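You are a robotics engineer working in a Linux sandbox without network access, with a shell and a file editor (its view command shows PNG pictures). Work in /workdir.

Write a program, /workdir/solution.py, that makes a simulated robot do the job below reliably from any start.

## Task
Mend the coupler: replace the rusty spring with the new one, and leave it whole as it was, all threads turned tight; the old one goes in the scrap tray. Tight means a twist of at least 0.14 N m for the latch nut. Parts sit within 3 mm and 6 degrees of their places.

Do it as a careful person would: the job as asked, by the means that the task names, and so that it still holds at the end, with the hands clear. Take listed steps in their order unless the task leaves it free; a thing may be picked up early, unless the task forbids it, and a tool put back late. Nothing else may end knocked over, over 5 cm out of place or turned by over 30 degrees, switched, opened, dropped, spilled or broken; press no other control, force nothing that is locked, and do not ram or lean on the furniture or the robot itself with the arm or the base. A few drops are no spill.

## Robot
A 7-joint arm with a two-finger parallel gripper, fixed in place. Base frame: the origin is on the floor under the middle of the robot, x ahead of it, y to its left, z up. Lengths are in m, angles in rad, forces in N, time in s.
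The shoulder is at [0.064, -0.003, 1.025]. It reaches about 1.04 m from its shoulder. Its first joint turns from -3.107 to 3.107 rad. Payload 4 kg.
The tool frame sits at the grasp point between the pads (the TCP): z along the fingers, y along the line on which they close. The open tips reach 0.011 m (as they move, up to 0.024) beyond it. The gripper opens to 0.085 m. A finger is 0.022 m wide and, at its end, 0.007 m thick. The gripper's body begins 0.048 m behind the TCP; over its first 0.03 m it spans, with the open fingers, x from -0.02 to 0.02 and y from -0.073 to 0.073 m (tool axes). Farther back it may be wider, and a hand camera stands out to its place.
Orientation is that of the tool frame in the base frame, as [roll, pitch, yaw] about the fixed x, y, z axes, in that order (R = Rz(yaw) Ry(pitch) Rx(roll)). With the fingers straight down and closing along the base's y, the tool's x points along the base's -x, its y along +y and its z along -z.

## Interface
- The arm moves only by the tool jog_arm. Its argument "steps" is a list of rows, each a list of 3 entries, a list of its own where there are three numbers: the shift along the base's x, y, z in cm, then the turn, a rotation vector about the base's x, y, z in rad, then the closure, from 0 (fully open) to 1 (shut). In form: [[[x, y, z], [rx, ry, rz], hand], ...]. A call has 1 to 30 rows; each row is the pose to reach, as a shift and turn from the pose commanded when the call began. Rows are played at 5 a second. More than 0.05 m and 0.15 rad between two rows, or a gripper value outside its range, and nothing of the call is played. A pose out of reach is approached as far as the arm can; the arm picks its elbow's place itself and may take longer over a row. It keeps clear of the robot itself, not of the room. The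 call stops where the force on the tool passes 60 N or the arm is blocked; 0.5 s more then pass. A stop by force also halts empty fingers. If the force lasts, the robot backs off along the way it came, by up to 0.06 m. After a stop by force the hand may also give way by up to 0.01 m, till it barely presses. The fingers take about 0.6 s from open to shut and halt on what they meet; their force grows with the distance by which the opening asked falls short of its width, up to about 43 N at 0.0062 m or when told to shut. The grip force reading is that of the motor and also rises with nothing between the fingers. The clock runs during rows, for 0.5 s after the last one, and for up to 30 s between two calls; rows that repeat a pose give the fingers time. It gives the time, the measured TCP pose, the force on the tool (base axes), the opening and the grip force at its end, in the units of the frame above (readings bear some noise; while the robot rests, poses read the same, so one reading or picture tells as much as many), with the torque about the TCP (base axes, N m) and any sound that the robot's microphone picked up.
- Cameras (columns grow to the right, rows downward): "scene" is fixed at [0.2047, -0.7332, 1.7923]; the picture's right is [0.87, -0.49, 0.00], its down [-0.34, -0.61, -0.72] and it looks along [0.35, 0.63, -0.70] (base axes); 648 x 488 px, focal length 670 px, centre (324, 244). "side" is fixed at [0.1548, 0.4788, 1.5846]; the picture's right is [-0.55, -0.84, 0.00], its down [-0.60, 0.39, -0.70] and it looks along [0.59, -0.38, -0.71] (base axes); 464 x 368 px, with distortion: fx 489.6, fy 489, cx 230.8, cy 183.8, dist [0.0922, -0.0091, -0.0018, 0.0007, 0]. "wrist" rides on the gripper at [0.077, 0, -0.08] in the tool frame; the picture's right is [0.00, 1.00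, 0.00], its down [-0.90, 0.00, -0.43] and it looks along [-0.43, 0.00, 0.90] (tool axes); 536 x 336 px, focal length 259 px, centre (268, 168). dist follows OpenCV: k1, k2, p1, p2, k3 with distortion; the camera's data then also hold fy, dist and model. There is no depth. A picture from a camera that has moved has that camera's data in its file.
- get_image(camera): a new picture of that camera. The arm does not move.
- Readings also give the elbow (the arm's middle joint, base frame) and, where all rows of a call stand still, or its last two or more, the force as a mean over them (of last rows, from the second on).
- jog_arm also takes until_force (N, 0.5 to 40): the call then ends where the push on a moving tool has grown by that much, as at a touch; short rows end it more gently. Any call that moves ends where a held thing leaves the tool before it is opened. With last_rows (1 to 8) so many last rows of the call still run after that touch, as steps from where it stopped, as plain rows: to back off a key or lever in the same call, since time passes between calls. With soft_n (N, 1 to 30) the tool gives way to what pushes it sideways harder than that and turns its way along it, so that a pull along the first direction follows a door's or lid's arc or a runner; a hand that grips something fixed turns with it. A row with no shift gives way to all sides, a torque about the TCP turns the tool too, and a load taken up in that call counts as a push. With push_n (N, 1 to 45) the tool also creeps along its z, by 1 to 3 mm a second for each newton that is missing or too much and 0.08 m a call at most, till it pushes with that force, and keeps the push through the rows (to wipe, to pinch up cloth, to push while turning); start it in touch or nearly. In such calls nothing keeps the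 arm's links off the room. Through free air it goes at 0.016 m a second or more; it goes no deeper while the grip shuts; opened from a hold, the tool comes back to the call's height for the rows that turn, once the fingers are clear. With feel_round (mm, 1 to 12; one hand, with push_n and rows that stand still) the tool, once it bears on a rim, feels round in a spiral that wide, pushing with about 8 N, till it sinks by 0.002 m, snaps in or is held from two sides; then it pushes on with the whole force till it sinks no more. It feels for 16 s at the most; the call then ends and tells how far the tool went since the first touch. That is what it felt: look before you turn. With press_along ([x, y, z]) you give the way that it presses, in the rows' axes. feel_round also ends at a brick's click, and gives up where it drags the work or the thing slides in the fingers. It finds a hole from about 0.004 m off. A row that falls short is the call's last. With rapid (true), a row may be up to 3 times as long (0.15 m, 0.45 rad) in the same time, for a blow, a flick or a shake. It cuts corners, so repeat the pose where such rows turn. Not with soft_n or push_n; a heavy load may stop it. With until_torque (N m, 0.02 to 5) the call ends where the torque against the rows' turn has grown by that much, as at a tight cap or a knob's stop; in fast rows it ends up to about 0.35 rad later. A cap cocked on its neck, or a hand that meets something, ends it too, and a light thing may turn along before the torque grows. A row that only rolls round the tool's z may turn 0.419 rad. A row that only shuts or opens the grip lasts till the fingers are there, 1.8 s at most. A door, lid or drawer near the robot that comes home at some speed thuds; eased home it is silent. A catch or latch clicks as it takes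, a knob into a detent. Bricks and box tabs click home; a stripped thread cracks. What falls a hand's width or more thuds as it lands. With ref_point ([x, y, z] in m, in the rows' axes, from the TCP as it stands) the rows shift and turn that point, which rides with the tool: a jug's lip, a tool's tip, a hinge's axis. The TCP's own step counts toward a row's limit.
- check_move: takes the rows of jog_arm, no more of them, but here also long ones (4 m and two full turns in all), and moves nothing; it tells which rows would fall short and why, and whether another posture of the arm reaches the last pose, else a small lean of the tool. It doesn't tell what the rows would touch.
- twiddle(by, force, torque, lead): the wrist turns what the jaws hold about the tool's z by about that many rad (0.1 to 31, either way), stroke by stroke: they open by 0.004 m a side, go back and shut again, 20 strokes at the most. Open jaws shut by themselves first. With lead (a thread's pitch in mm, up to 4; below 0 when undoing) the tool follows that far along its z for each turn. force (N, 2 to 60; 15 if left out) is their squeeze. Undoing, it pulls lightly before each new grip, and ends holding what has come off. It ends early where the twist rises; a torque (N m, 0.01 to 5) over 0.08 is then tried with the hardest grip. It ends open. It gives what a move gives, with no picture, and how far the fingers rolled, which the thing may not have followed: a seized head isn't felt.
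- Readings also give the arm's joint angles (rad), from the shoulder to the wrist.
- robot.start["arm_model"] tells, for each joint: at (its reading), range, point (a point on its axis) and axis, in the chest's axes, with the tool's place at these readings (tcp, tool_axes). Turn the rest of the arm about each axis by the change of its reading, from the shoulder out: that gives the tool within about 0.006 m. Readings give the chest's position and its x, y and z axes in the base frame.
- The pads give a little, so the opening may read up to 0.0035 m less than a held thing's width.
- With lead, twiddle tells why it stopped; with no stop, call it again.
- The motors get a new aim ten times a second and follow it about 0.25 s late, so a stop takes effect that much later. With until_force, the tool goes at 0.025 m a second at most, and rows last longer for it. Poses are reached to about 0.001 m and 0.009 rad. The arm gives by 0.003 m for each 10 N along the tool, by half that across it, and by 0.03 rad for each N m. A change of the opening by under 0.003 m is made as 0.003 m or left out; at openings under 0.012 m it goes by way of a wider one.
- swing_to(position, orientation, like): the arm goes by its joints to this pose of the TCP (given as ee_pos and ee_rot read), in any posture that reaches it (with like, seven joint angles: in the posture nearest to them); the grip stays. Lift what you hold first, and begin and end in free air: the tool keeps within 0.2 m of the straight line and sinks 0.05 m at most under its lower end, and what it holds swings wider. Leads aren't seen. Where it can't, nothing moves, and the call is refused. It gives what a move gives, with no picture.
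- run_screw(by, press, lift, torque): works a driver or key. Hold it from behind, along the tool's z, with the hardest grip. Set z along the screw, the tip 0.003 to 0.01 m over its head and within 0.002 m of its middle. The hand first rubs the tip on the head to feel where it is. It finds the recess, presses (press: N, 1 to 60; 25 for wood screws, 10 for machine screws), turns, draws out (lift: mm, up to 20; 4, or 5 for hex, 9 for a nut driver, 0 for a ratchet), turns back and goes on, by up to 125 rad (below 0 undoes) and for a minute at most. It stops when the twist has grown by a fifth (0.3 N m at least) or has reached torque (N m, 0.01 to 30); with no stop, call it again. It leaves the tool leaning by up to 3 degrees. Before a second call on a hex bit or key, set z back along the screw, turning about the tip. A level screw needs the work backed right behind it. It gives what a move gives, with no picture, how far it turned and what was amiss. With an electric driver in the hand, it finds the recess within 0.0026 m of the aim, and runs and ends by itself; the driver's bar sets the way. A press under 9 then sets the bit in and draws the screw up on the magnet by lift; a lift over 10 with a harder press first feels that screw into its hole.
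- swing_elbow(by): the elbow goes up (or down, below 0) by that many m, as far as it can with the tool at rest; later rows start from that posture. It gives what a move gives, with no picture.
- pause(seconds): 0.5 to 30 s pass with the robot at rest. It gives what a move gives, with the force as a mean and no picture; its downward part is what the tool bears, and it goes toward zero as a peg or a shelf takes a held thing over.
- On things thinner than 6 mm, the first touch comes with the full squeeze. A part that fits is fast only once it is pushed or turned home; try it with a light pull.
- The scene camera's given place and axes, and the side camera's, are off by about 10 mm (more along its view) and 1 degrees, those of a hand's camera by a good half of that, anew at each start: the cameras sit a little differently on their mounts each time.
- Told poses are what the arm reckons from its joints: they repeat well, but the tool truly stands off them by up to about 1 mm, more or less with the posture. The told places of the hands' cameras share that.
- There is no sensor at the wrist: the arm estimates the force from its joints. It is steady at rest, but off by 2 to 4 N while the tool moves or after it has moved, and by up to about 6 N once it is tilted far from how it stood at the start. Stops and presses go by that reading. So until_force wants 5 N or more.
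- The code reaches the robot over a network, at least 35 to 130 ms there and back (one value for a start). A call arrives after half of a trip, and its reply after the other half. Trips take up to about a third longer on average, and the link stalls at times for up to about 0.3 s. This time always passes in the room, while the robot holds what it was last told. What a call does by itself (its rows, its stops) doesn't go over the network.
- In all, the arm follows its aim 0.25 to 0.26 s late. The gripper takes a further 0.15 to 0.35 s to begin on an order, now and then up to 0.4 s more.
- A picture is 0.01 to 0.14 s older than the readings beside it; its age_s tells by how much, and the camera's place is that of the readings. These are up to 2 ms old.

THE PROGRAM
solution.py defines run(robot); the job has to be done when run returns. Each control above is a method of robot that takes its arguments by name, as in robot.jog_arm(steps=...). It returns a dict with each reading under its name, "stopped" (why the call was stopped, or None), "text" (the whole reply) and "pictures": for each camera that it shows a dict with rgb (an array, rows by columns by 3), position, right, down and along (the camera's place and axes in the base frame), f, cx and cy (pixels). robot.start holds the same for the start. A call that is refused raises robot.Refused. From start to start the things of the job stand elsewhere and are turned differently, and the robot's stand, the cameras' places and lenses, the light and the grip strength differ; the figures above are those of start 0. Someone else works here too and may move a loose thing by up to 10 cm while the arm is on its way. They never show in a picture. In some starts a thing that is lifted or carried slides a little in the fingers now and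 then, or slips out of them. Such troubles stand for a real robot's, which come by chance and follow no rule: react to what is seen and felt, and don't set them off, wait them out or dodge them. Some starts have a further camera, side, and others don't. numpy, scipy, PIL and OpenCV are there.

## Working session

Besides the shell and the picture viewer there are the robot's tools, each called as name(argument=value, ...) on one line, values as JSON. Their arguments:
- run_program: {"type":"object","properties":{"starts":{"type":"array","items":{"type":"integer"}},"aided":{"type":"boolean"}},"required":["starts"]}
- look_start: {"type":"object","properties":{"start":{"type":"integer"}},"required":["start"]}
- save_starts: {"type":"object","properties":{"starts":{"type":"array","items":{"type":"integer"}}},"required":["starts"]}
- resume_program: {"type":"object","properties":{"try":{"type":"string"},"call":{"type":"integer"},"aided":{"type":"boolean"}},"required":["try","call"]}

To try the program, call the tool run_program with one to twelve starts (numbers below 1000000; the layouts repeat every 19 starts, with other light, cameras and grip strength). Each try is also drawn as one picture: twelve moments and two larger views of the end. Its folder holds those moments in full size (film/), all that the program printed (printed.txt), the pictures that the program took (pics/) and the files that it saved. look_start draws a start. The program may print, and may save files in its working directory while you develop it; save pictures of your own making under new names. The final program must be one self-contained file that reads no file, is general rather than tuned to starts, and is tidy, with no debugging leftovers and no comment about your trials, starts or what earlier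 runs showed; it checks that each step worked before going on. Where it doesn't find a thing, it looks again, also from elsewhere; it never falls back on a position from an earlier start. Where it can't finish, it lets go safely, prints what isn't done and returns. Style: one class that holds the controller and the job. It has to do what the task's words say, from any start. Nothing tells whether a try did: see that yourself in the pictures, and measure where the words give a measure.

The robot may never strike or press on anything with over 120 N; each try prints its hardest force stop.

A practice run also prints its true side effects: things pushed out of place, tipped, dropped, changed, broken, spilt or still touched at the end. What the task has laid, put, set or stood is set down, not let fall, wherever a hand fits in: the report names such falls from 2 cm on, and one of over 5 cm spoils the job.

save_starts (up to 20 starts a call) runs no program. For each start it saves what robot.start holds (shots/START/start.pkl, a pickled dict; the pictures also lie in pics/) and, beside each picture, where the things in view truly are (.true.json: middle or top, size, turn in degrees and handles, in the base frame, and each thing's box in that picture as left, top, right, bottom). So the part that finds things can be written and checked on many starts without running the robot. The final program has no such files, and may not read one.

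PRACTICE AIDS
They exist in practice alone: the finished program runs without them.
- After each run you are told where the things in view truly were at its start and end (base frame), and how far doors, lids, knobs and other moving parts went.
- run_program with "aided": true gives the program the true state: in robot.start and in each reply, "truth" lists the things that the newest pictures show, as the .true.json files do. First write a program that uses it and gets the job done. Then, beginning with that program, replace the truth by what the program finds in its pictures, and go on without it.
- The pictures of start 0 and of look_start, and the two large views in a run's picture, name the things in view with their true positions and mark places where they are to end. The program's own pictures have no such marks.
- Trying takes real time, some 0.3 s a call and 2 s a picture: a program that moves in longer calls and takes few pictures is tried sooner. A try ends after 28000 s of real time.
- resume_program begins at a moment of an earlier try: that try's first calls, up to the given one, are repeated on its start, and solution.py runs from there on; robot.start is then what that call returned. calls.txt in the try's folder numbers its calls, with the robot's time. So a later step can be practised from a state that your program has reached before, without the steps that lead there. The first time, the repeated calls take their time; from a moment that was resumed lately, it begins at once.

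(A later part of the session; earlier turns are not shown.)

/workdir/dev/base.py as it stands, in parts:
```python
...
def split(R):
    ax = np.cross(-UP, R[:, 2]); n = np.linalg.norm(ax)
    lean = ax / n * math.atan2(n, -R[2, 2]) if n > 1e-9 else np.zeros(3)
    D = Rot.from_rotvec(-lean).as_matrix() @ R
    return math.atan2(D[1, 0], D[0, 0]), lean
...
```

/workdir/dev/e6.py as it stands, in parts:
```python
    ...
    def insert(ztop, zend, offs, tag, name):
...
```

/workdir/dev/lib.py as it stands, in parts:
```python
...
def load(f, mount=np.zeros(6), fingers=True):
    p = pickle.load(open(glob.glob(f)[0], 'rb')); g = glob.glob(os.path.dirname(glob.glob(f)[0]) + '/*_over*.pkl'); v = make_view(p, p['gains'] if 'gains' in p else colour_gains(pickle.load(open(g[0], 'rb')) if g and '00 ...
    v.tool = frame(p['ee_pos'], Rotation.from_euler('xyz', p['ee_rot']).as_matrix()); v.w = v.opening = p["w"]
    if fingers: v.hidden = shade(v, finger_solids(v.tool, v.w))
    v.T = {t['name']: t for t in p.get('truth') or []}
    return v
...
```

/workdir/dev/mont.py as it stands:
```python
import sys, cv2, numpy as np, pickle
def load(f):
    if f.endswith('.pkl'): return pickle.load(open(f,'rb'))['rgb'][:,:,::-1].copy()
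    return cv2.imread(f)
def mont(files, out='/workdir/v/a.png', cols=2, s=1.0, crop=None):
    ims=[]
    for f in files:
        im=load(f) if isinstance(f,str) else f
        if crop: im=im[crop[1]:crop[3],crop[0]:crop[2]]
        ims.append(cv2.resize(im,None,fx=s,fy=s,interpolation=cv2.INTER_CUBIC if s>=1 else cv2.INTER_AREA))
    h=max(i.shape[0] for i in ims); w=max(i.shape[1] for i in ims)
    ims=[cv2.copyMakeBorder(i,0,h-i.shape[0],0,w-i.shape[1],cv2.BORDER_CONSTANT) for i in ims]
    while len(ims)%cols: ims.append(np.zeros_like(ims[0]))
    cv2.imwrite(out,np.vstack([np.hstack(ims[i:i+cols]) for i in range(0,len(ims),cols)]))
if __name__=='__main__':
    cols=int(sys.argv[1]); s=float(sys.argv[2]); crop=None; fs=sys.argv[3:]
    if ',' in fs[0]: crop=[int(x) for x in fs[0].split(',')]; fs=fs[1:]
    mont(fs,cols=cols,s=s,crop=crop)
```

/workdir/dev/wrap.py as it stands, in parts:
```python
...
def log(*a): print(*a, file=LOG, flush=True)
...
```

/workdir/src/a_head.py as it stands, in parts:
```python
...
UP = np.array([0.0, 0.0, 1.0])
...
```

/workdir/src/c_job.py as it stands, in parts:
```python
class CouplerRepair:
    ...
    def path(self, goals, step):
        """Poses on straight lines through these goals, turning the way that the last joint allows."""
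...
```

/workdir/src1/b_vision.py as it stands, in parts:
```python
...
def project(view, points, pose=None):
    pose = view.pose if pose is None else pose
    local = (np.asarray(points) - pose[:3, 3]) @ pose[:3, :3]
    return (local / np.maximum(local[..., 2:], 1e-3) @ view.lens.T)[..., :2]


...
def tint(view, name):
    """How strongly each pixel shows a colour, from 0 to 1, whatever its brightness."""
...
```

```bash
cd /workdir && cat > dev/ev.py <<'EOF'
import sys, re
# events in logs: slides, slips, moves
for f in sys.argv[1:]:
    print('#####', f); last = None; n = 0; t0 = 0; prev = ''
    for l in open(f + '/log.txt'):
        l = l.rstrip()
        m = re.search(r'IN \[\s*(\S+)\s+(\S+)\s+(\S+?)\s*\] (\S+)', l)
        if 'take_hold' in l: n += 1; last = None; t0 = float(l.split()[0])
        if m:
            v = [float(x) for x in m.groups()]
            if last and (max(abs(a - b) for a, b in zip(v[:3], last)) > 2.2): print('  carry', n, '+%.1fs' % (float(l.split()[0]) - t0), l.split()[1], last, '->', v)
            last = v
        elif l.startswith('!!') or 'DROP' in l or 'GAVE' in l or 'Trace' in l or 'Error' in l: print(' ', l[:120], '| carry', n, prev[:110])
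        elif 'moved' in l and len(sys.argv) < 0: print(l)
        if not l.startswith('     '): prev = l
    print('  carries', n)
EOF
python3 dev/ev.py runs/011_*; grep moved runs/011_*/log.txt | cut -c1-130
```

```text
##### runs/011_start38
  DROP | carry 6  138.8 drop [551.2 189.6 912.4] az -103 lean 4 F [-1.6, -1.4, 1.6] w 17.2 q 0.7 -0.5 1.2 -1.7   IN [ 1.8 -0.4 
  GAVE UP the new spring was not found | carry 6  182.7 overview<locate [ 533.5  -61.1 1089.3] az -7 lean 25 F [-0.9, -0.1, 1.1] w 42.2 q 0.7 -0.1 0.9 0.1
  !! the new spring was not found | carry 6 GAVE UP the new spring was not found
  carries 6
##### runs/011_start44
  !! the new spring slipped out of the fingers | carry 4   89.6 cycle [ 744.4 -113.4  888.6] az 74 lean 1 F [-0.4, -0.2, 0.9] w 0.0 q -0.2 0.2 1.5 1.4  stopped in row 
  DROP | carry 7  137.6 drop [724.  -52.2 913.4] az 73 lean 4 F [-1.3, 1.1, 0.0] w 17.1 q -0.2 0.1 1.6 1.3   IN [ 0.1  0.2 24.4
  GAVE UP the new spring was not found | carry 7  151.4 overview<locate [ 583.3   73.4 1090. ] az 8 lean 25 F [0.9, 0.5, 0.3] w 42.3 q -0.1 0.0 0.9 -0.0
  !! the new spring was not found | carry 7 GAVE UP the new spring was not found
  carries 7
##### runs/011_start58
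  DROP | carry 6  126.7 drop [ 572.4 -538.7  911.9] az 41 lean 10 F [-0.4, 0.9, -0.6] w 17.2 q -0.6 0.6 1.5 1.4   IN [-0.3  0.4
  !! the new spring could not be pinned down | carry 6  207.2 overview<locate [ 259.  -493.3 1088.5] az -68 lean 25 F [-0.4, 1.1, -0.2] w 42.4 q 0.2 -0.1 0.9 0.1
  !! the new spring slipped out of the fingers | carry 7  266.9 set_down<put_aside [ 642.3 -588.   906.7] az -156 lean 35 F [-0.8, 0.4, -0.7] w 0.0 q 0.4 -0.9 1.0 -1.5
  GAVE UP the new spring is out of reach | carry 7  269.5 grip<examine [ 642.3 -588.   906.9] az -156 lean 35 F [-0.6, 0.4, -0.8] w 42.0 q 0.4 -0.9 1.0 -1.5
  !! the new spring is out of reach | carry 7 GAVE UP the new spring is out of reach
  carries 7
##### runs/011_start59
  DROP | carry 6  122.8 drop [741.5 160.6 912.3] az 82 lean 4 F [-0.2, 0.6, 0.6] w 17.3 q -0.3 0.2 1.6 1.2   IN [-0.1  0.3 23.3
  GAVE UP the new spring was not found | carry 6  136.0 overview<locate [ 587.6  388.3 1088.7] az 36 lean 25 F [-1.4, -0.8, -2.0] w 42.0 q -0.3 0.2 1.1 -0.1
  !! the new spring was not found | carry 6 GAVE UP the new spring was not found
  carries 6
##### runs/011_start60
  DROP | carry 6  131.2 drop [394.5 461.9 914. ] az 140 lean 4 F [1.9, -1.4, -1.4] w 17.1 q -0.5 0.3 1.2 1.3   IN [ 0.1 -0.2 26
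  GAVE UP the new spring is out of reach | carry 6  140.4 overview<locate [ 403.9  435.6 1089.8] az 52 lean 25 F [0.7, -1.7, -0.1] w 42.3 q -0.2 0.1 0.9 -0.1
  !! the new spring is out of reach | carry 6 GAVE UP the new spring is out of reach
  carries 6
##### runs/011_start62
  DROP | carry 6  129.3 drop [693.3 440.7 913.8] az 140 lean 15 F [-1.6, 0.0, -0.8] w 17.6 q -0.5 0.4 1.3 1.7   IN [ 1.3  0.7 2
  !! the new spring could not be pinned down | carry 6  196.7 overview<locate [ 393.6  446.4 1089.3] az 53 lean 25 F [-2.5, -0.6, -1.3] w 42.5 q -0.2 0.1 0.9 -0.1
  !! the new spring could not be pinned down | carry 6  252.4 overview<locate [ 663.8  231.2 1089. ] az 21 lean 25 F [-0.7, -0.3, 0.1] w 42.5 q -0.0 0.0 1.0 -0.0
  !! the new spring could not be pinned down | carry 6  306.3 overview<locate [ 664.2  231.  1088.7] az 21 lean 25 F [-1.0, -0.7, -0.6] w 42.5 q -0.1 0.1 1.1 -0.0
  !! the new spring could not be pinned down | carry 6  364.9 overview<locate [ 663.8  231.  1089.2] az 21 lean 25 F [-2.3, -1.4, 0.3] w 42.5 q -0.2 0.1 1.1 -0.1
  !! the new spring could not be pinned down | carry 6  430.5 overview<locate [ 664.5  230.4 1088.9] az 21 lean 25 F [-1.8, -0.6, -2.4] w 42.5 q -0.8 0.6 1.1 -0.3
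  GAVE UP the new spring could not be pinned down | carry 6  432.0 grip<let_go [ 664.2  230.7 1088.9] az 21 lean 25 F [-1.8, -0.6, -2.6] w 54.4 q -0.8 0.6 1.1 -0.3
  !! the new spring could not be pinned down | carry 6 GAVE UP the new spring could not be pinned down
  carries 6
##### runs/011_start65
  DROP | carry 6  134.0 drop [593.1 -59.3 912.5] az 95 lean 4 F [-0.7, 1.5, 0.1] w 17.0 q -0.1 0.1 1.2 1.7   IN [ 1.1  0.3 24.6
  GAVE UP the new spring was not found | carry 6  169.5 overview<locate [ 593.4  111.7 1088.9] az 12 lean 25 F [0.2, -0.8, -1.2] w 42.5 q 0.1 -0.0 0.9 0.0
  !! the new spring was not found | carry 6 GAVE UP the new spring was not found
  carries 6
##### runs/011_start68
  DROP | carry 6  130.8 drop [553.7 -20.8 912.8] az 74 lean 4 F [0.3, -1.6, -0.3] w 17.6 q 0.2 -0.2 1.1 1.5   IN [ 0.4 -0.6 24.
  GAVE UP the new spring was not found | carry 6  145.2 overview<locate [ 610.5  115.3 1089.4] az 12 lean 25 F [-0.3, -0.9, -0.5] w 42.1 q 0.5 -0.2 1.0 0.2
  !! the new spring was not found | carry 6 GAVE UP the new spring was not found
  carries 6
runs/011_start38/log.txt:      moved new spring [0.55, 0.189, 0.888] -> [0.539, 0.221, 0.749] -157.0 90
runs/011_start44/log.txt:      moved new spring [0.723, -0.051, 0.889] -> [0.729, -0.023, 0.749] 179.0 90
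runs/011_start58/log.txt:      moved new spring [0.258, -0.568, 0.761] -> [0.262, -0.629, 0.761] 33.0 0
runs/011_start58/log.txt:      moved new spring [0.262, -0.629, 0.761] -> [0.263, -0.636, 0.761] 33.0 0
runs/011_start58/log.txt:      moved new spring [0.575, -0.542, 0.89] -> [0.675, -0.595, 0.749] 57.0 90
runs/011_start59/log.txt:      moved new spring [0.742, 0.162, 0.889] -> [0.721, 0.246, 0.749] 11.0 90
runs/011_start60/log.txt:      moved new spring [0.598, 0.324, 0.761] -> [0.603, 0.386, 0.761] 147.0 0
runs/011_start60/log.txt:      moved new spring [0.393, 0.463, 0.888] -> [0.322, 0.511, 0.749] 45.0 90
runs/011_start60/log.txt:      moved new spring [0.322, 0.511, 0.749] -> [0.329, 0.518, 0.749] -135.0 90
runs/011_start62/log.txt:      moved new spring [0.697, 0.447, 0.89] -> [0.776, 0.488, 0.749] 97.0 90
runs/011_start65/log.txt:      moved new spring [0.592, -0.057, 0.888] -> [0.582, 0.014, 0.749] -48.0 90
runs/011_start68/log.txt:      moved new spring [0.552, -0.019, 0.888] -> [0.5, 0.051, 0.749] -3.0 90
```

```bash
cd /workdir && awk '$1>80 && $1<125 || /^!!/' runs/011_start44/log.txt | grep -v "^      " | cut -c1-200 | head -36; grep -c "IN \[" runs/011_*/log.txt; grep "IN \[" runs/011_start38/log.txt | sed 's/.*IN//' | tr '\n' ' ' | cut -c1-1500
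```

```text
  80.4 rise<set_down [ 744.4 -111.9  896.6] az 73 lean 0 F [-0.1, 0.1, 0.2] w 30.1 q -0.2 0.2 1.6 1.4  
  81.5 grip<examine [ 744.3 -112.2  896.5] az 73 lean 0 F [0.0, 0.5, 0.0] w 42.0 q -0.2 0.2 1.6 1.4  
  82.6 locate<examine [ 745.  -113.8  896.7] az 73 lean 0 F [0.6, -0.3, 0.5] w 42.0 q -0.2 0.2 1.6 1.4  
  84.1 examine<fetch [ 744.2 -113.8  811.3] az 73 lean 0 F [0.7, 0.1, 0.9] w 42.0 q -0.2 0.2 1.4 1.4  
  85.3 pick<fetch [ 743.8 -113.3  807.5] az 73 lean 0 F [-0.3, 1.8, -0.3] w 31.8 q -0.2 0.2 1.4 1.4  
  87.1 pick<fetch [ 744.1 -113.3  781.9] az 73 lean 0 F [0.2, 0.7, 1.9] w 31.8 q -0.2 0.2 1.3 1.4  
  88.2 grip<take_hold [ 744.1 -113.4  782.1] az 73 lean 0 F [-0.7, 1.2, 0.9] w 17.8 q -0.2 0.2 1.3 1.4  
  89.6 cycle [ 744.4 -113.4  888.6] az 74 lean 1 F [-0.4, -0.2, 0.9] w 0.0 q -0.2 0.2 1.5 1.4  stopped in row 4: the held thing left the tool; th IN [ -0.4   1.5 131.6] 0
!! the new spring slipped out of the fingers
  90.8 grip<let_go [ 744.5 -113.4  888.6] az 74 lean 1 F [-0.1, 0.1, 0.7] w 11.9 q -0.2 0.2 1.5 1.4  
  91.5 rise<let_go [ 744.2 -113.3  897.1] az 74 lean 1 F [-0.4, 0.7, 0.3] w 11.9 q -0.2 0.2 1.5 1.4  
  92.9 grip<examine [ 744.2 -113.2  896.8] az 74 lean 1 F [-0.1, 0.8, 0.5] w 42.0 q -0.2 0.2 1.5 1.4  
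  93.9 locate<examine [ 744.3 -113.2  896.7] az 73 lean 0 F [0.2, 1.5, -0.1] w 42.0 q -0.2 0.2 1.6 1.4  
  95.5 examine<fetch [ 746.1 -114.1  810.4] az 73 lean 0 F [-0.1, 0.0, 1.6] w 42.0 q -0.2 0.2 1.4 1.4  
  96.6 pick<fetch [ 746.6 -114.3  807.6] az 73 lean 0 F [0.8, 0.6, 1.0] w 31.8 q -0.2 0.2 1.4 1.4  
  98.3 pick<fetch [ 746.8 -113.5  782. ] az 73 lean 0 F [0.7, 1.9, 1.4] w 31.8 q -0.2 0.2 1.3 1.4  
  99.5 grip<take_hold [ 746.7 -113.5  781.8] az 73 lean 0 F [0.4, 1.8, 1.7] w 17.1 q -0.2 0.2 1.3 1.4  
 102.3 cycle [ 623.7 -104.8  913.3] az 73 lean 0 F [0.6, 0.2, 0.2] w 17.1 q -0.3 0.2 1.2 1.3   IN [-0.3  0.3 25.3] 0
 105.0 set_down<put_aside [ 744.1 -112.8  795.4] az 73 lean 0 F [0.5, 0.3, 0.5] w 17.1 q -0.2 0.2 1.3 1.4   IN [-0.3 -0.1 24.4] 0
 107.1 feel_down<set_down [ 744.5 -112.5  781.8] az 73 lean 0 F [0.1, 0.1, 2.4] w 17.1 q -0.2 0.2 1.3 1.4  stopped in row 8: the force on the tool changed by IN [-0.5  0.6 24.8] 0
 108.3 grip<release [ 744.5 -112.6  781.8] az 73 lean 0 F [0.6, 0.3, 1.8] w 29.7 q -0.2 0.2 1.3 1.4  
 109.4 rise<set_down [ 744.4 -111.9  897. ] az 73 lean 0 F [1.1, 0.3, 0.5] w 29.7 q -0.2 0.2 1.6 1.4  
 110.6 grip<examine [ 744.3 -112.3  896.9] az 73 lean 0 F [0.5, 0.5, 0.0] w 42.3 q -0.2 0.2 1.6 1.4  
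 111.6 locate<examine [ 743.8 -113.2  896.7] az 73 lean 0 F [-0.7, 1.2, 0.0] w 42.3 q -0.2 0.2 1.6 1.4  
 113.2 examine<fetch [ 744.1 -113.7  811.5] az 73 lean 0 F [0.2, 0.3, 0.1] w 42.3 q -0.2 0.2 1.3 1.4  
 114.8 pick<fetch [ 744.6 -112.7  807.1] az 73 lean 0 F [0.0, 0.5, 1.1] w 32.5 q -0.2 0.2 1.3 1.4  
 116.4 pick<fetch [ 744.5 -112.9  782.3] az 73 lean 0 F [0.5, 0.3, 1.9] w 32.5 q -0.2 0.2 1.3 1.4  
 117.7 grip<take_hold [ 744.3 -112.8  782.2] az 73 lean 0 F [1.0, 0.8, 2.0] w 17.1 q -0.2 0.2 1.3 1.4  
 120.4 cycle [ 623.8 -104.4  913.6] az 73 lean 0 F [1.1, 1.0, 0.2] w 17.1 q -0.2 0.2 1.2 1.3   IN [ 0.5  0.1 25.6] 0
 123.1 set_down<put_aside [ 744.4 -113.4  796. ] az 73 lean 0 F [-0.1, 0.4, -0.3] w 17.1 q -0.2 0.2 1.3 1.4   IN [ 0.4 -0.5 25. ] 0
!! the new spring was not found
runs/011_start38/log.txt:16
runs/011_start44/log.txt:17
runs/011_start58/log.txt:17
runs/011_start59/log.txt:16
runs/011_start60/log.txt:16
runs/011_start62/log.txt:16
runs/011_start65/log.txt:16
runs/011_start68/log.txt:16
 [ 0.8 -0.1 26.8] 0  [ 1.2  0.6 26.7] 1  [ 0.6  0.1 26.6] 0  [ 1.   0.2 22. ] 0  [-0.  -0.5 21.2] 0  [-0.  -0.1 21.4] 0  [ 1.4 -0.  23.6] 0  [ 1.1 -0.  24.4] 0  [ 1.  -0.3 24.1] 0  [ 1.1  0.4 24.3] 0  [ 0.9 -0.1 24.5] 0  [ 1.  -0.  23.9] 0  [ 1.   0.3 25.4] 0  [ 0.4  0.  25.9] 0  [ 0.5 -0.1 26.1] 0  [ 1.8 -0.4 24.4] 4 
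```

```bash
cd /workdir && awk '$1>250 && $1<272 || /^!!/' runs/011_start58/log.txt | cut -c1-200 | tail -22; grep -B6 -A10 "moved new spring .0.258" runs/011_start58/log.txt | cut -c1-150
```

```text
!! the new spring could not be pinned down
 250.2 overview<locate [ 382.8 -379.4 1089.1] az -49 lean 25 F [-1.0, -0.8, -1.0] w 42.4 q 0.2 -0.1 0.9 0.1  
 252.2 overview<locate [ 258.3 -492.9 1089.3] az -68 lean 25 F [-1.7, 0.1, 0.1] w 42.4 q 0.4 -0.1 0.9 0.1  
 257.2 examine<fetch [ 672.9 -587.   895.5] az 148 lean 33 F [-1.7, 1.0, -0.8] w 42.4 q 0.7 -0.9 1.0 -2.5  
 258.7 examine<fetch [ 672.6 -586.8  794.3] az 148 lean 33 F [-0.4, -0.5, 1.0] w 42.4 q 0.6 -1.0 0.8 -2.4  
 260.2 pick<fetch [ 671.5 -589.8  791.1] az 150 lean 33 F [-1.4, 0.5, -0.3] w 32.4 q 0.6 -1.0 0.8 -2.4  
 261.8 pick<fetch [ 671.5 -589.9  766.6] az 150 lean 33 F [-1.7, 0.8, 0.4] w 32.4 q 0.6 -1.0 0.8 -2.4  
 262.9 grip<take_hold [ 671.3 -589.8  766.5] az 150 lean 33 F [-1.8, 0.7, 0.3] w 18.0 q 0.6 -1.0 0.8 -2.4  
 266.9 set_down<put_aside [ 642.3 -588.   906.7] az -156 lean 35 F [-0.8, 0.4, -0.7] w 0.0 q 0.4 -0.9 1.0 -1.5  stopped in row 14: the held thing left the tool; t heard: thud IN [ 60.4   2.8 158. ] 90
!! the new spring slipped out of the fingers
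 268.2 grip<let_go [ 642.3 -588.   906.9] az -156 lean 35 F [-0.5, 0.5, -0.8] w 12.0 q 0.4 -0.9 1.0 -1.5  
 269.5 grip<examine [ 642.3 -588.   906.9] az -156 lean 35 F [-0.6, 0.4, -0.8] w 42.0 q 0.4 -0.9 1.0 -1.5  
!! the new spring is out of reach
 270.7 grip<let_go [ 642.3 -588.   906.9] az -156 lean 35 F [-0.5, 0.4, -0.8] w 54.0 q 0.4 -0.9 1.0 -1.5  
  20.4 measure_stud<find_coupler [ 449.1 -455.   892.5] az 40 lean 0 F [-1.0, -0.1, 0.8] w 0.0 q -0.7 0.5 1.3 1.2  
   stud [ 448.1 -455.3  855.7] 40.52377122745669 mount [ 7.4  5.8 10.7 -6.5 -1.3 -3.6] true {'name': 'latch nut', 'centre': [0.448, -0.457, 0.846], 's
== cycle
  23.1 grip<examine [ 448.8 -454.8  892.9] az 40 lean 0 F [-1.0, -0.4, 0.8] w 42.0 q -0.7 0.5 1.3 1.2  
  25.4 locate<examine [ 258.4 -567.2  895.6] az 40 lean 0 F [0.3, 1.0, 0.1] w 42.0 q -0.7 0.6 1.3 1.6  
      pic 004_locate
      moved new spring [0.258, -0.568, 0.761] -> [0.262, -0.629, 0.761] 33.0 0
  27.0 examine<fetch [ 259.1 -567.1  814.4] az 41 lean 0 F [-0.2, 0.0, 1.4] w 42.0 q -0.6 0.6 1.1 1.6  
      pic 005_examine
      moved new spring [0.262, -0.629, 0.761] -> [0.263, -0.636, 0.761] 33.0 0
  28.5 locate<examine [ 259.3 -567.2  896.5] az 41 lean 0 F [0.1, -0.4, 1.0] w 42.0 q -0.7 0.6 1.3 1.6  
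      pic 006_locate
  30.7 examine<fetch [ 263.7 -636.6  814.3] az 41 lean 0 F [-0.9, -0.4, -0.1] w 42.0 q -0.6 0.6 1.3 1.7  
      pic 007_examine
  32.3 pick<fetch [ 263.7 -636.3  810.4] az 41 lean 0 F [-0.8, -0.9, 0.8] w 32.0 q -0.6 0.6 1.3 1.7  
  34.1 pick<fetch [ 263.  -635.7  785.2] az 41 lean 0 F [0.0, -0.8, 1.5] w 32.0 q -0.6 0.6 1.3 1.7  
  35.2 grip<take_hold [ 262.9 -635.7  785.4] az 41 lean 0 F [0.0, -0.6, 2.0] w 17.6 q -0.6 0.6 1.3 1.7  
```

```bash
cd /workdir && cat > dev/ev.py <<'EOF'
import sys, re
# events in logs: the held part's place in the tool for each carry, slips, moves
for f in sys.argv[1:]:
    out = [f[5:]]; last = None
    for l in open(f + '/log.txt'):
        l = l.rstrip()
        m = re.search(r'IN \[\s*(\S+)\s+(\S+)\s+(\S+?)\s*\] (\S+)', l)
        if 'take_hold' in l: last = None; out.append('|')
        if m:
            v = [float(x) for x in m.groups()]
            if not last or max(abs(a - b) for a, b in zip(v[:3], last)) > 2.2: out.append('%.0f,%.0f' % (v[0], v[2]) + ('/%.0f°' % v[3] if v[3] > 1 else ''))
            last = v
        elif l.startswith('!!') or 'GAVE' in l or 'Trace' in l or 'Error' in l: out.append('[' + l[3:45] + ']')
    print(*out)
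EOF
python3 dev/ev.py runs/011_* | cut -c1-220; grep -v plug runs/009_start38/log.txt | grep -B5 -A1 '^!!' | head -9 | cut -c1-170;  grep -v plug runs/009_start44/log.txt | grep -B6 -A1 '^!!' | head -10 | cut -c1-170; grep -v plug runs/010_start38/log.txt | grep -A5 "pic 027" | cut -c1-150;  grep -v plug runs/010_start38/log.txt | grep -B3 "pic 027" | cut -c1-150
```

```text
011_start38 | 1,27 | 1,22 | 1,24 | 1,24 | 1,25 | 2,24/4° [E UP the new spring was not found] [the new spring was not found]
011_start44 | 1,24 | 1,25 | 0,26 | -0,132 [the new spring slipped out of the fingers] | -0,25 | 0,26 | 0,24/4° [E UP the new spring was not found] [the new spring was not found]
011_start58 | -1,25 | -1,24 | -1,22 | -0,25 | -0,24 | -0,22/10° [the new spring could not be pinned down] | 60,158/90° [the new spring slipped out of the fingers] [E UP the new spring is out of reach] [the new spring is 
011_start59 | 0,25 | -1,25 | 0,25 | -1,25 | -1,24 | -0,23/4° [E UP the new spring was not found] [the new spring was not found]
011_start60 | 1,26 | 1,25 | 1,25 | -0,25 | 1,26 | 0,26/4° [E UP the new spring is out of reach] [the new spring is out of reach]
011_start62 | 2,25 | 1,24 | 2,25 | 1,24 | 1,25 | 1,25/15° [the new spring could not be pinned down] [the new spring could not be pinned down] [the new spring could not be pinned down] [the new spring could not be pinned 
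011_start65 | 1,25 | 1,25 | 1,24 | 0,24 | -0,24 | 1,25/4° [E UP the new spring was not found] [the new spring was not found]
011_start68 | 1,25 | -0,24 | -0,24 | 0,25 | -0,25 | 0,25/4° [E UP the new spring was not found] [the new spring was not found]
 226.6 twiddle<remove_nut [680.2 121.9 881.5] az -173 lean 1 F [0.3, -2.0, -0.2] w 18.8 q3 -0.61 q7 2.79 -9.425 it has come off its thread and is still held
 227.4 grip<take_hold [680.2 121.8 881.4] az -173 lean 1 F [0.2, -2.0, -0.1] w 18.8 q3 -0.61 q7 2.79  
 228.4 lift_off<remove_nut [680.  121.6 896. ] az -173 lean 1 F [0.0, -1.3, 0.7] w 18.8 q3 -0.62 q7 2.80  
      pic 004_lift_off nut true in tool [-0.  -0.2 21.1] yaw 150 tilt 1 hold [-0.1 -0.1 19.7]
 231.4 set_down<put_aside [653.6 151.9 895.3] az 107 lean 1 F [-1.1, -0.8, -0.4] w 0.0 q3 -0.33 q7 1.45  stopped in row 11: the held thing left the tool; t
!! the nut slipped out of the fingers
 232.4 grip<let_go [653.6 152.  895.3] az 107 lean 1 F [-0.9, -0.9, -0.4] w 11.9 q3 -0.33 q7 1.45  
--
 456.1 twiddle<remove_nut [679.4 122.3 872.2] az 112 lean 0 F [1.5, -1.4, 1.9] w 17.2 q3 -0.36 q7 1.59 -8.116 
      moved latch nut [0.624, -0.105, 0.852] -> [0.624, -0.105, 0.859] 142.0 1
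 232.1 twiddle<remove_nut [ 623.9 -104.8  879.1] az 173 lean 0 F [0.1, 0.1, 0.0] w 18.9 q3 -0.71 q7 2.81 -12.566 it has come off its thread and is still held
 232.8 grip<take_hold [ 623.8 -104.8  879. ] az 173 lean 0 F [0.1, 0.4, -0.2] w 18.9 q3 -0.71 q7 2.81  
 233.9 lift_off<remove_nut [ 623.9 -105.   897.5] az 173 lean 0 F [1.3, 1.1, -1.0] w 18.9 q3 -0.72 q7 2.83  
      pic 004_lift_off nut true in tool [ 0.1 -0.3 19.7] yaw -31 tilt 1 hold [-0.  -0.  19.7]
 235.7 set_down<put_aside [593.  -46.1 898. ] az 134 lean 0 F [0.0, -0.2, 0.4] w 0.0 q3 -0.57 q7 2.12  stopped in row 6: the held thing left the tool; th
!! the nut slipped out of the fingers
 236.9 grip<let_go [592.8 -46.2 897.8] az 134 lean 0 F [-0.3, -0.3, 0.4] w 11.9 q3 -0.57 q7 2.12  
--
 381.4 twiddle<remove_nut [ 624.5 -105.3  870. ] az 173 lean 1 F [0.3, 1.0, -0.2] w 17.5 q3 -0.70 q7 2.83 -12.566 
      pic 027_fetch nut true in tool [-0.2 -0.4 25.9] yaw 150 tilt 3 hold [-0.1  0.  19.8]
 378.8 put_on_stud<fit_nut [680.8 120.7 892.4] az -103 lean 0 F [-0.5, -0.2, 0.8] w 18.8 q3 0.50 q7 -1.78  
      pic 028_put_on_stud nut true in tool [-0.3 -0.2 25.4] yaw 150 tilt 3 hold [-0.1  0.  19.8]
 379.7 put_on_stud<fit_nut [680.1 121.5 885.7] az -103 lean 0 F [-2.6, 0.1, 2.2] w 18.8 q3 0.50 q7 -1.77  
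 381.3 feel_down<put_on_stud [679.6 121.5 880.3] az -103 lean 0 F [-0.7, -0.1, 2.9] w 18.8 q3 0.50 q7 -1.77  stopped in row 5: the force on the tool c
 382.1 put_on_stud<fit_nut [680.2 121.  887.8] az -103 lean 0 F [-3.4, -0.2, 1.5] w 18.8 q3 0.50 q7 -1.77  
      pic 026_fetch
 374.6 grip<take_hold [585.7 233.3 765.7] az -103 lean 0 F [-0.9, -0.5, 0.4] w 18.8 q3 0.46 q7 -1.88  
 375.8 fetch<fit_nut [585.6 233.8 790.9] az -103 lean 0 F [1.0, -0.2, 0.8] w 18.8 q3 0.47 q7 -1.89  
      pic 027_fetch nut true in tool [-0.2 -0.4 25.9] yaw 150 tilt 3 hold [-0.1  0.  19.8]
```

```bash
cd /workdir && ls runs/011_start44 runs/011_start59 runs/011_start62 | grep -E "study|:" | tr '\n' ' '; python3 dev/mont.py 3 1.15 runs/011_start{38,44,59,60,65,68}/$(printf '*study*') >/dev/null 2>&1; python3 - <<'EOF'
import glob, sys
sys.path.insert(0,'dev'); from mont import mont
fs=[]
for s in (38,44,59,60,65,68,58,62): fs.append(sorted(glob.glob(f'runs/011_start{s}/*study*.pkl'))[0])
fs.append(sorted(glob.glob(f'runs/011_start62/*examine*.pkl'))[-1])
mont(fs,cols=3,s=1.0)
EOF
```

```text
runs/011_start44: 040_study.pkl 041_study.pkl 042_study.pkl runs/011_start59: 037_study.pkl 038_study.pkl 039_study.pkl runs/011_start62: 129_study.pkl 130_study.pkl 131_study.pkl 
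```

View /workdir/v/a.png

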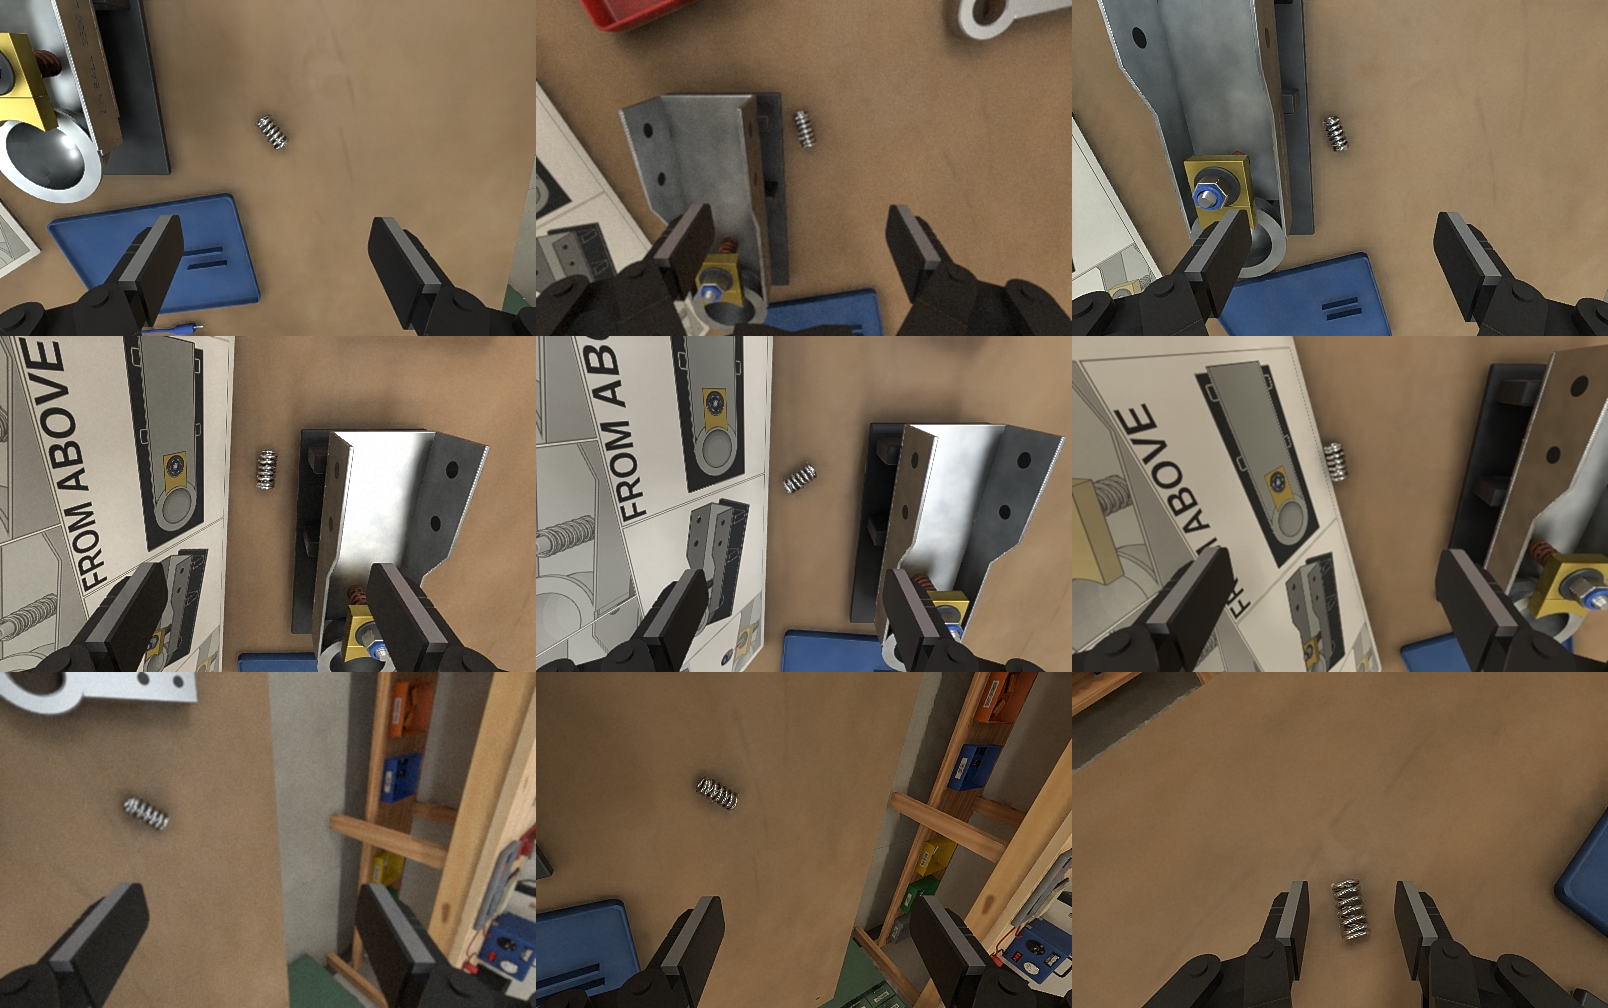

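```bash
cd /workdir && cat > dev/t13.py <<'EOF'
exec(open('/workdir/dev/lib.py').read())
ims=[]
for s,pat,k in ((38,'overview',-1),(44,'overview',-1),(59,'overview',-1),(68,'overview',-1),(38,'study',0),(59,'study',1),(68,'study',0),(62,'examine',-1)):
    v=load(sorted(glob.glob(f'runs/011_start{s}/*{pat}*.pkl'))[k]); c=project(v,v.T['new spring']['centre']).astype(int); h=22 if pat=='overview' else 44
    cr=lambda a: cv2.resize(cv2.getRectSubPix(np.ascontiguousarray(a).astype(np.float32),(2*h,2*h),(float(c[0]),float(c[1]))),(176,176),interpolation=cv2.INTER_NEAREST)
    g3=lambda a: np.dstack([a*255]*3)
    g=v.rgb[...,1]; rough=(cv2.dilate(g,np.ones((3,3)))-cv2.erode(g,np.ones((3,3))))/(cv2.blur(g,(5,5))+10)
    ims.append(np.clip(np.vstack([cr(v.rgb[...,::-1]),cr(g3(tint(v,'grey'))),cr(g3(1-tint(v,'bench'))),cr(g3(rough))]),0,255).astype(np.uint8))
row=[]
for f in ('009_start39/020','009_start42/021','010_start38/017','010_start38/004','009_start39/026','010_start38/023','009_start39/032','009_start39/019'):
    v=load(f'runs/{f}*.pkl'); c=project(v,v.raw['stud'][:3,3]-UP*.04); row.append(np.clip(cv2.resize(cv2.getRectSubPix(v.rgb[...,::-1].copy(),(100,100),(float(c[0]),float(c[1]))),(176,176)),0,255).astype(np.uint8))
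mont([np.vstack([a,b]) for a,b in zip(ims,row)],cols=8)
EOF
python3 dev/t13.py
```

```text
(no output)
```

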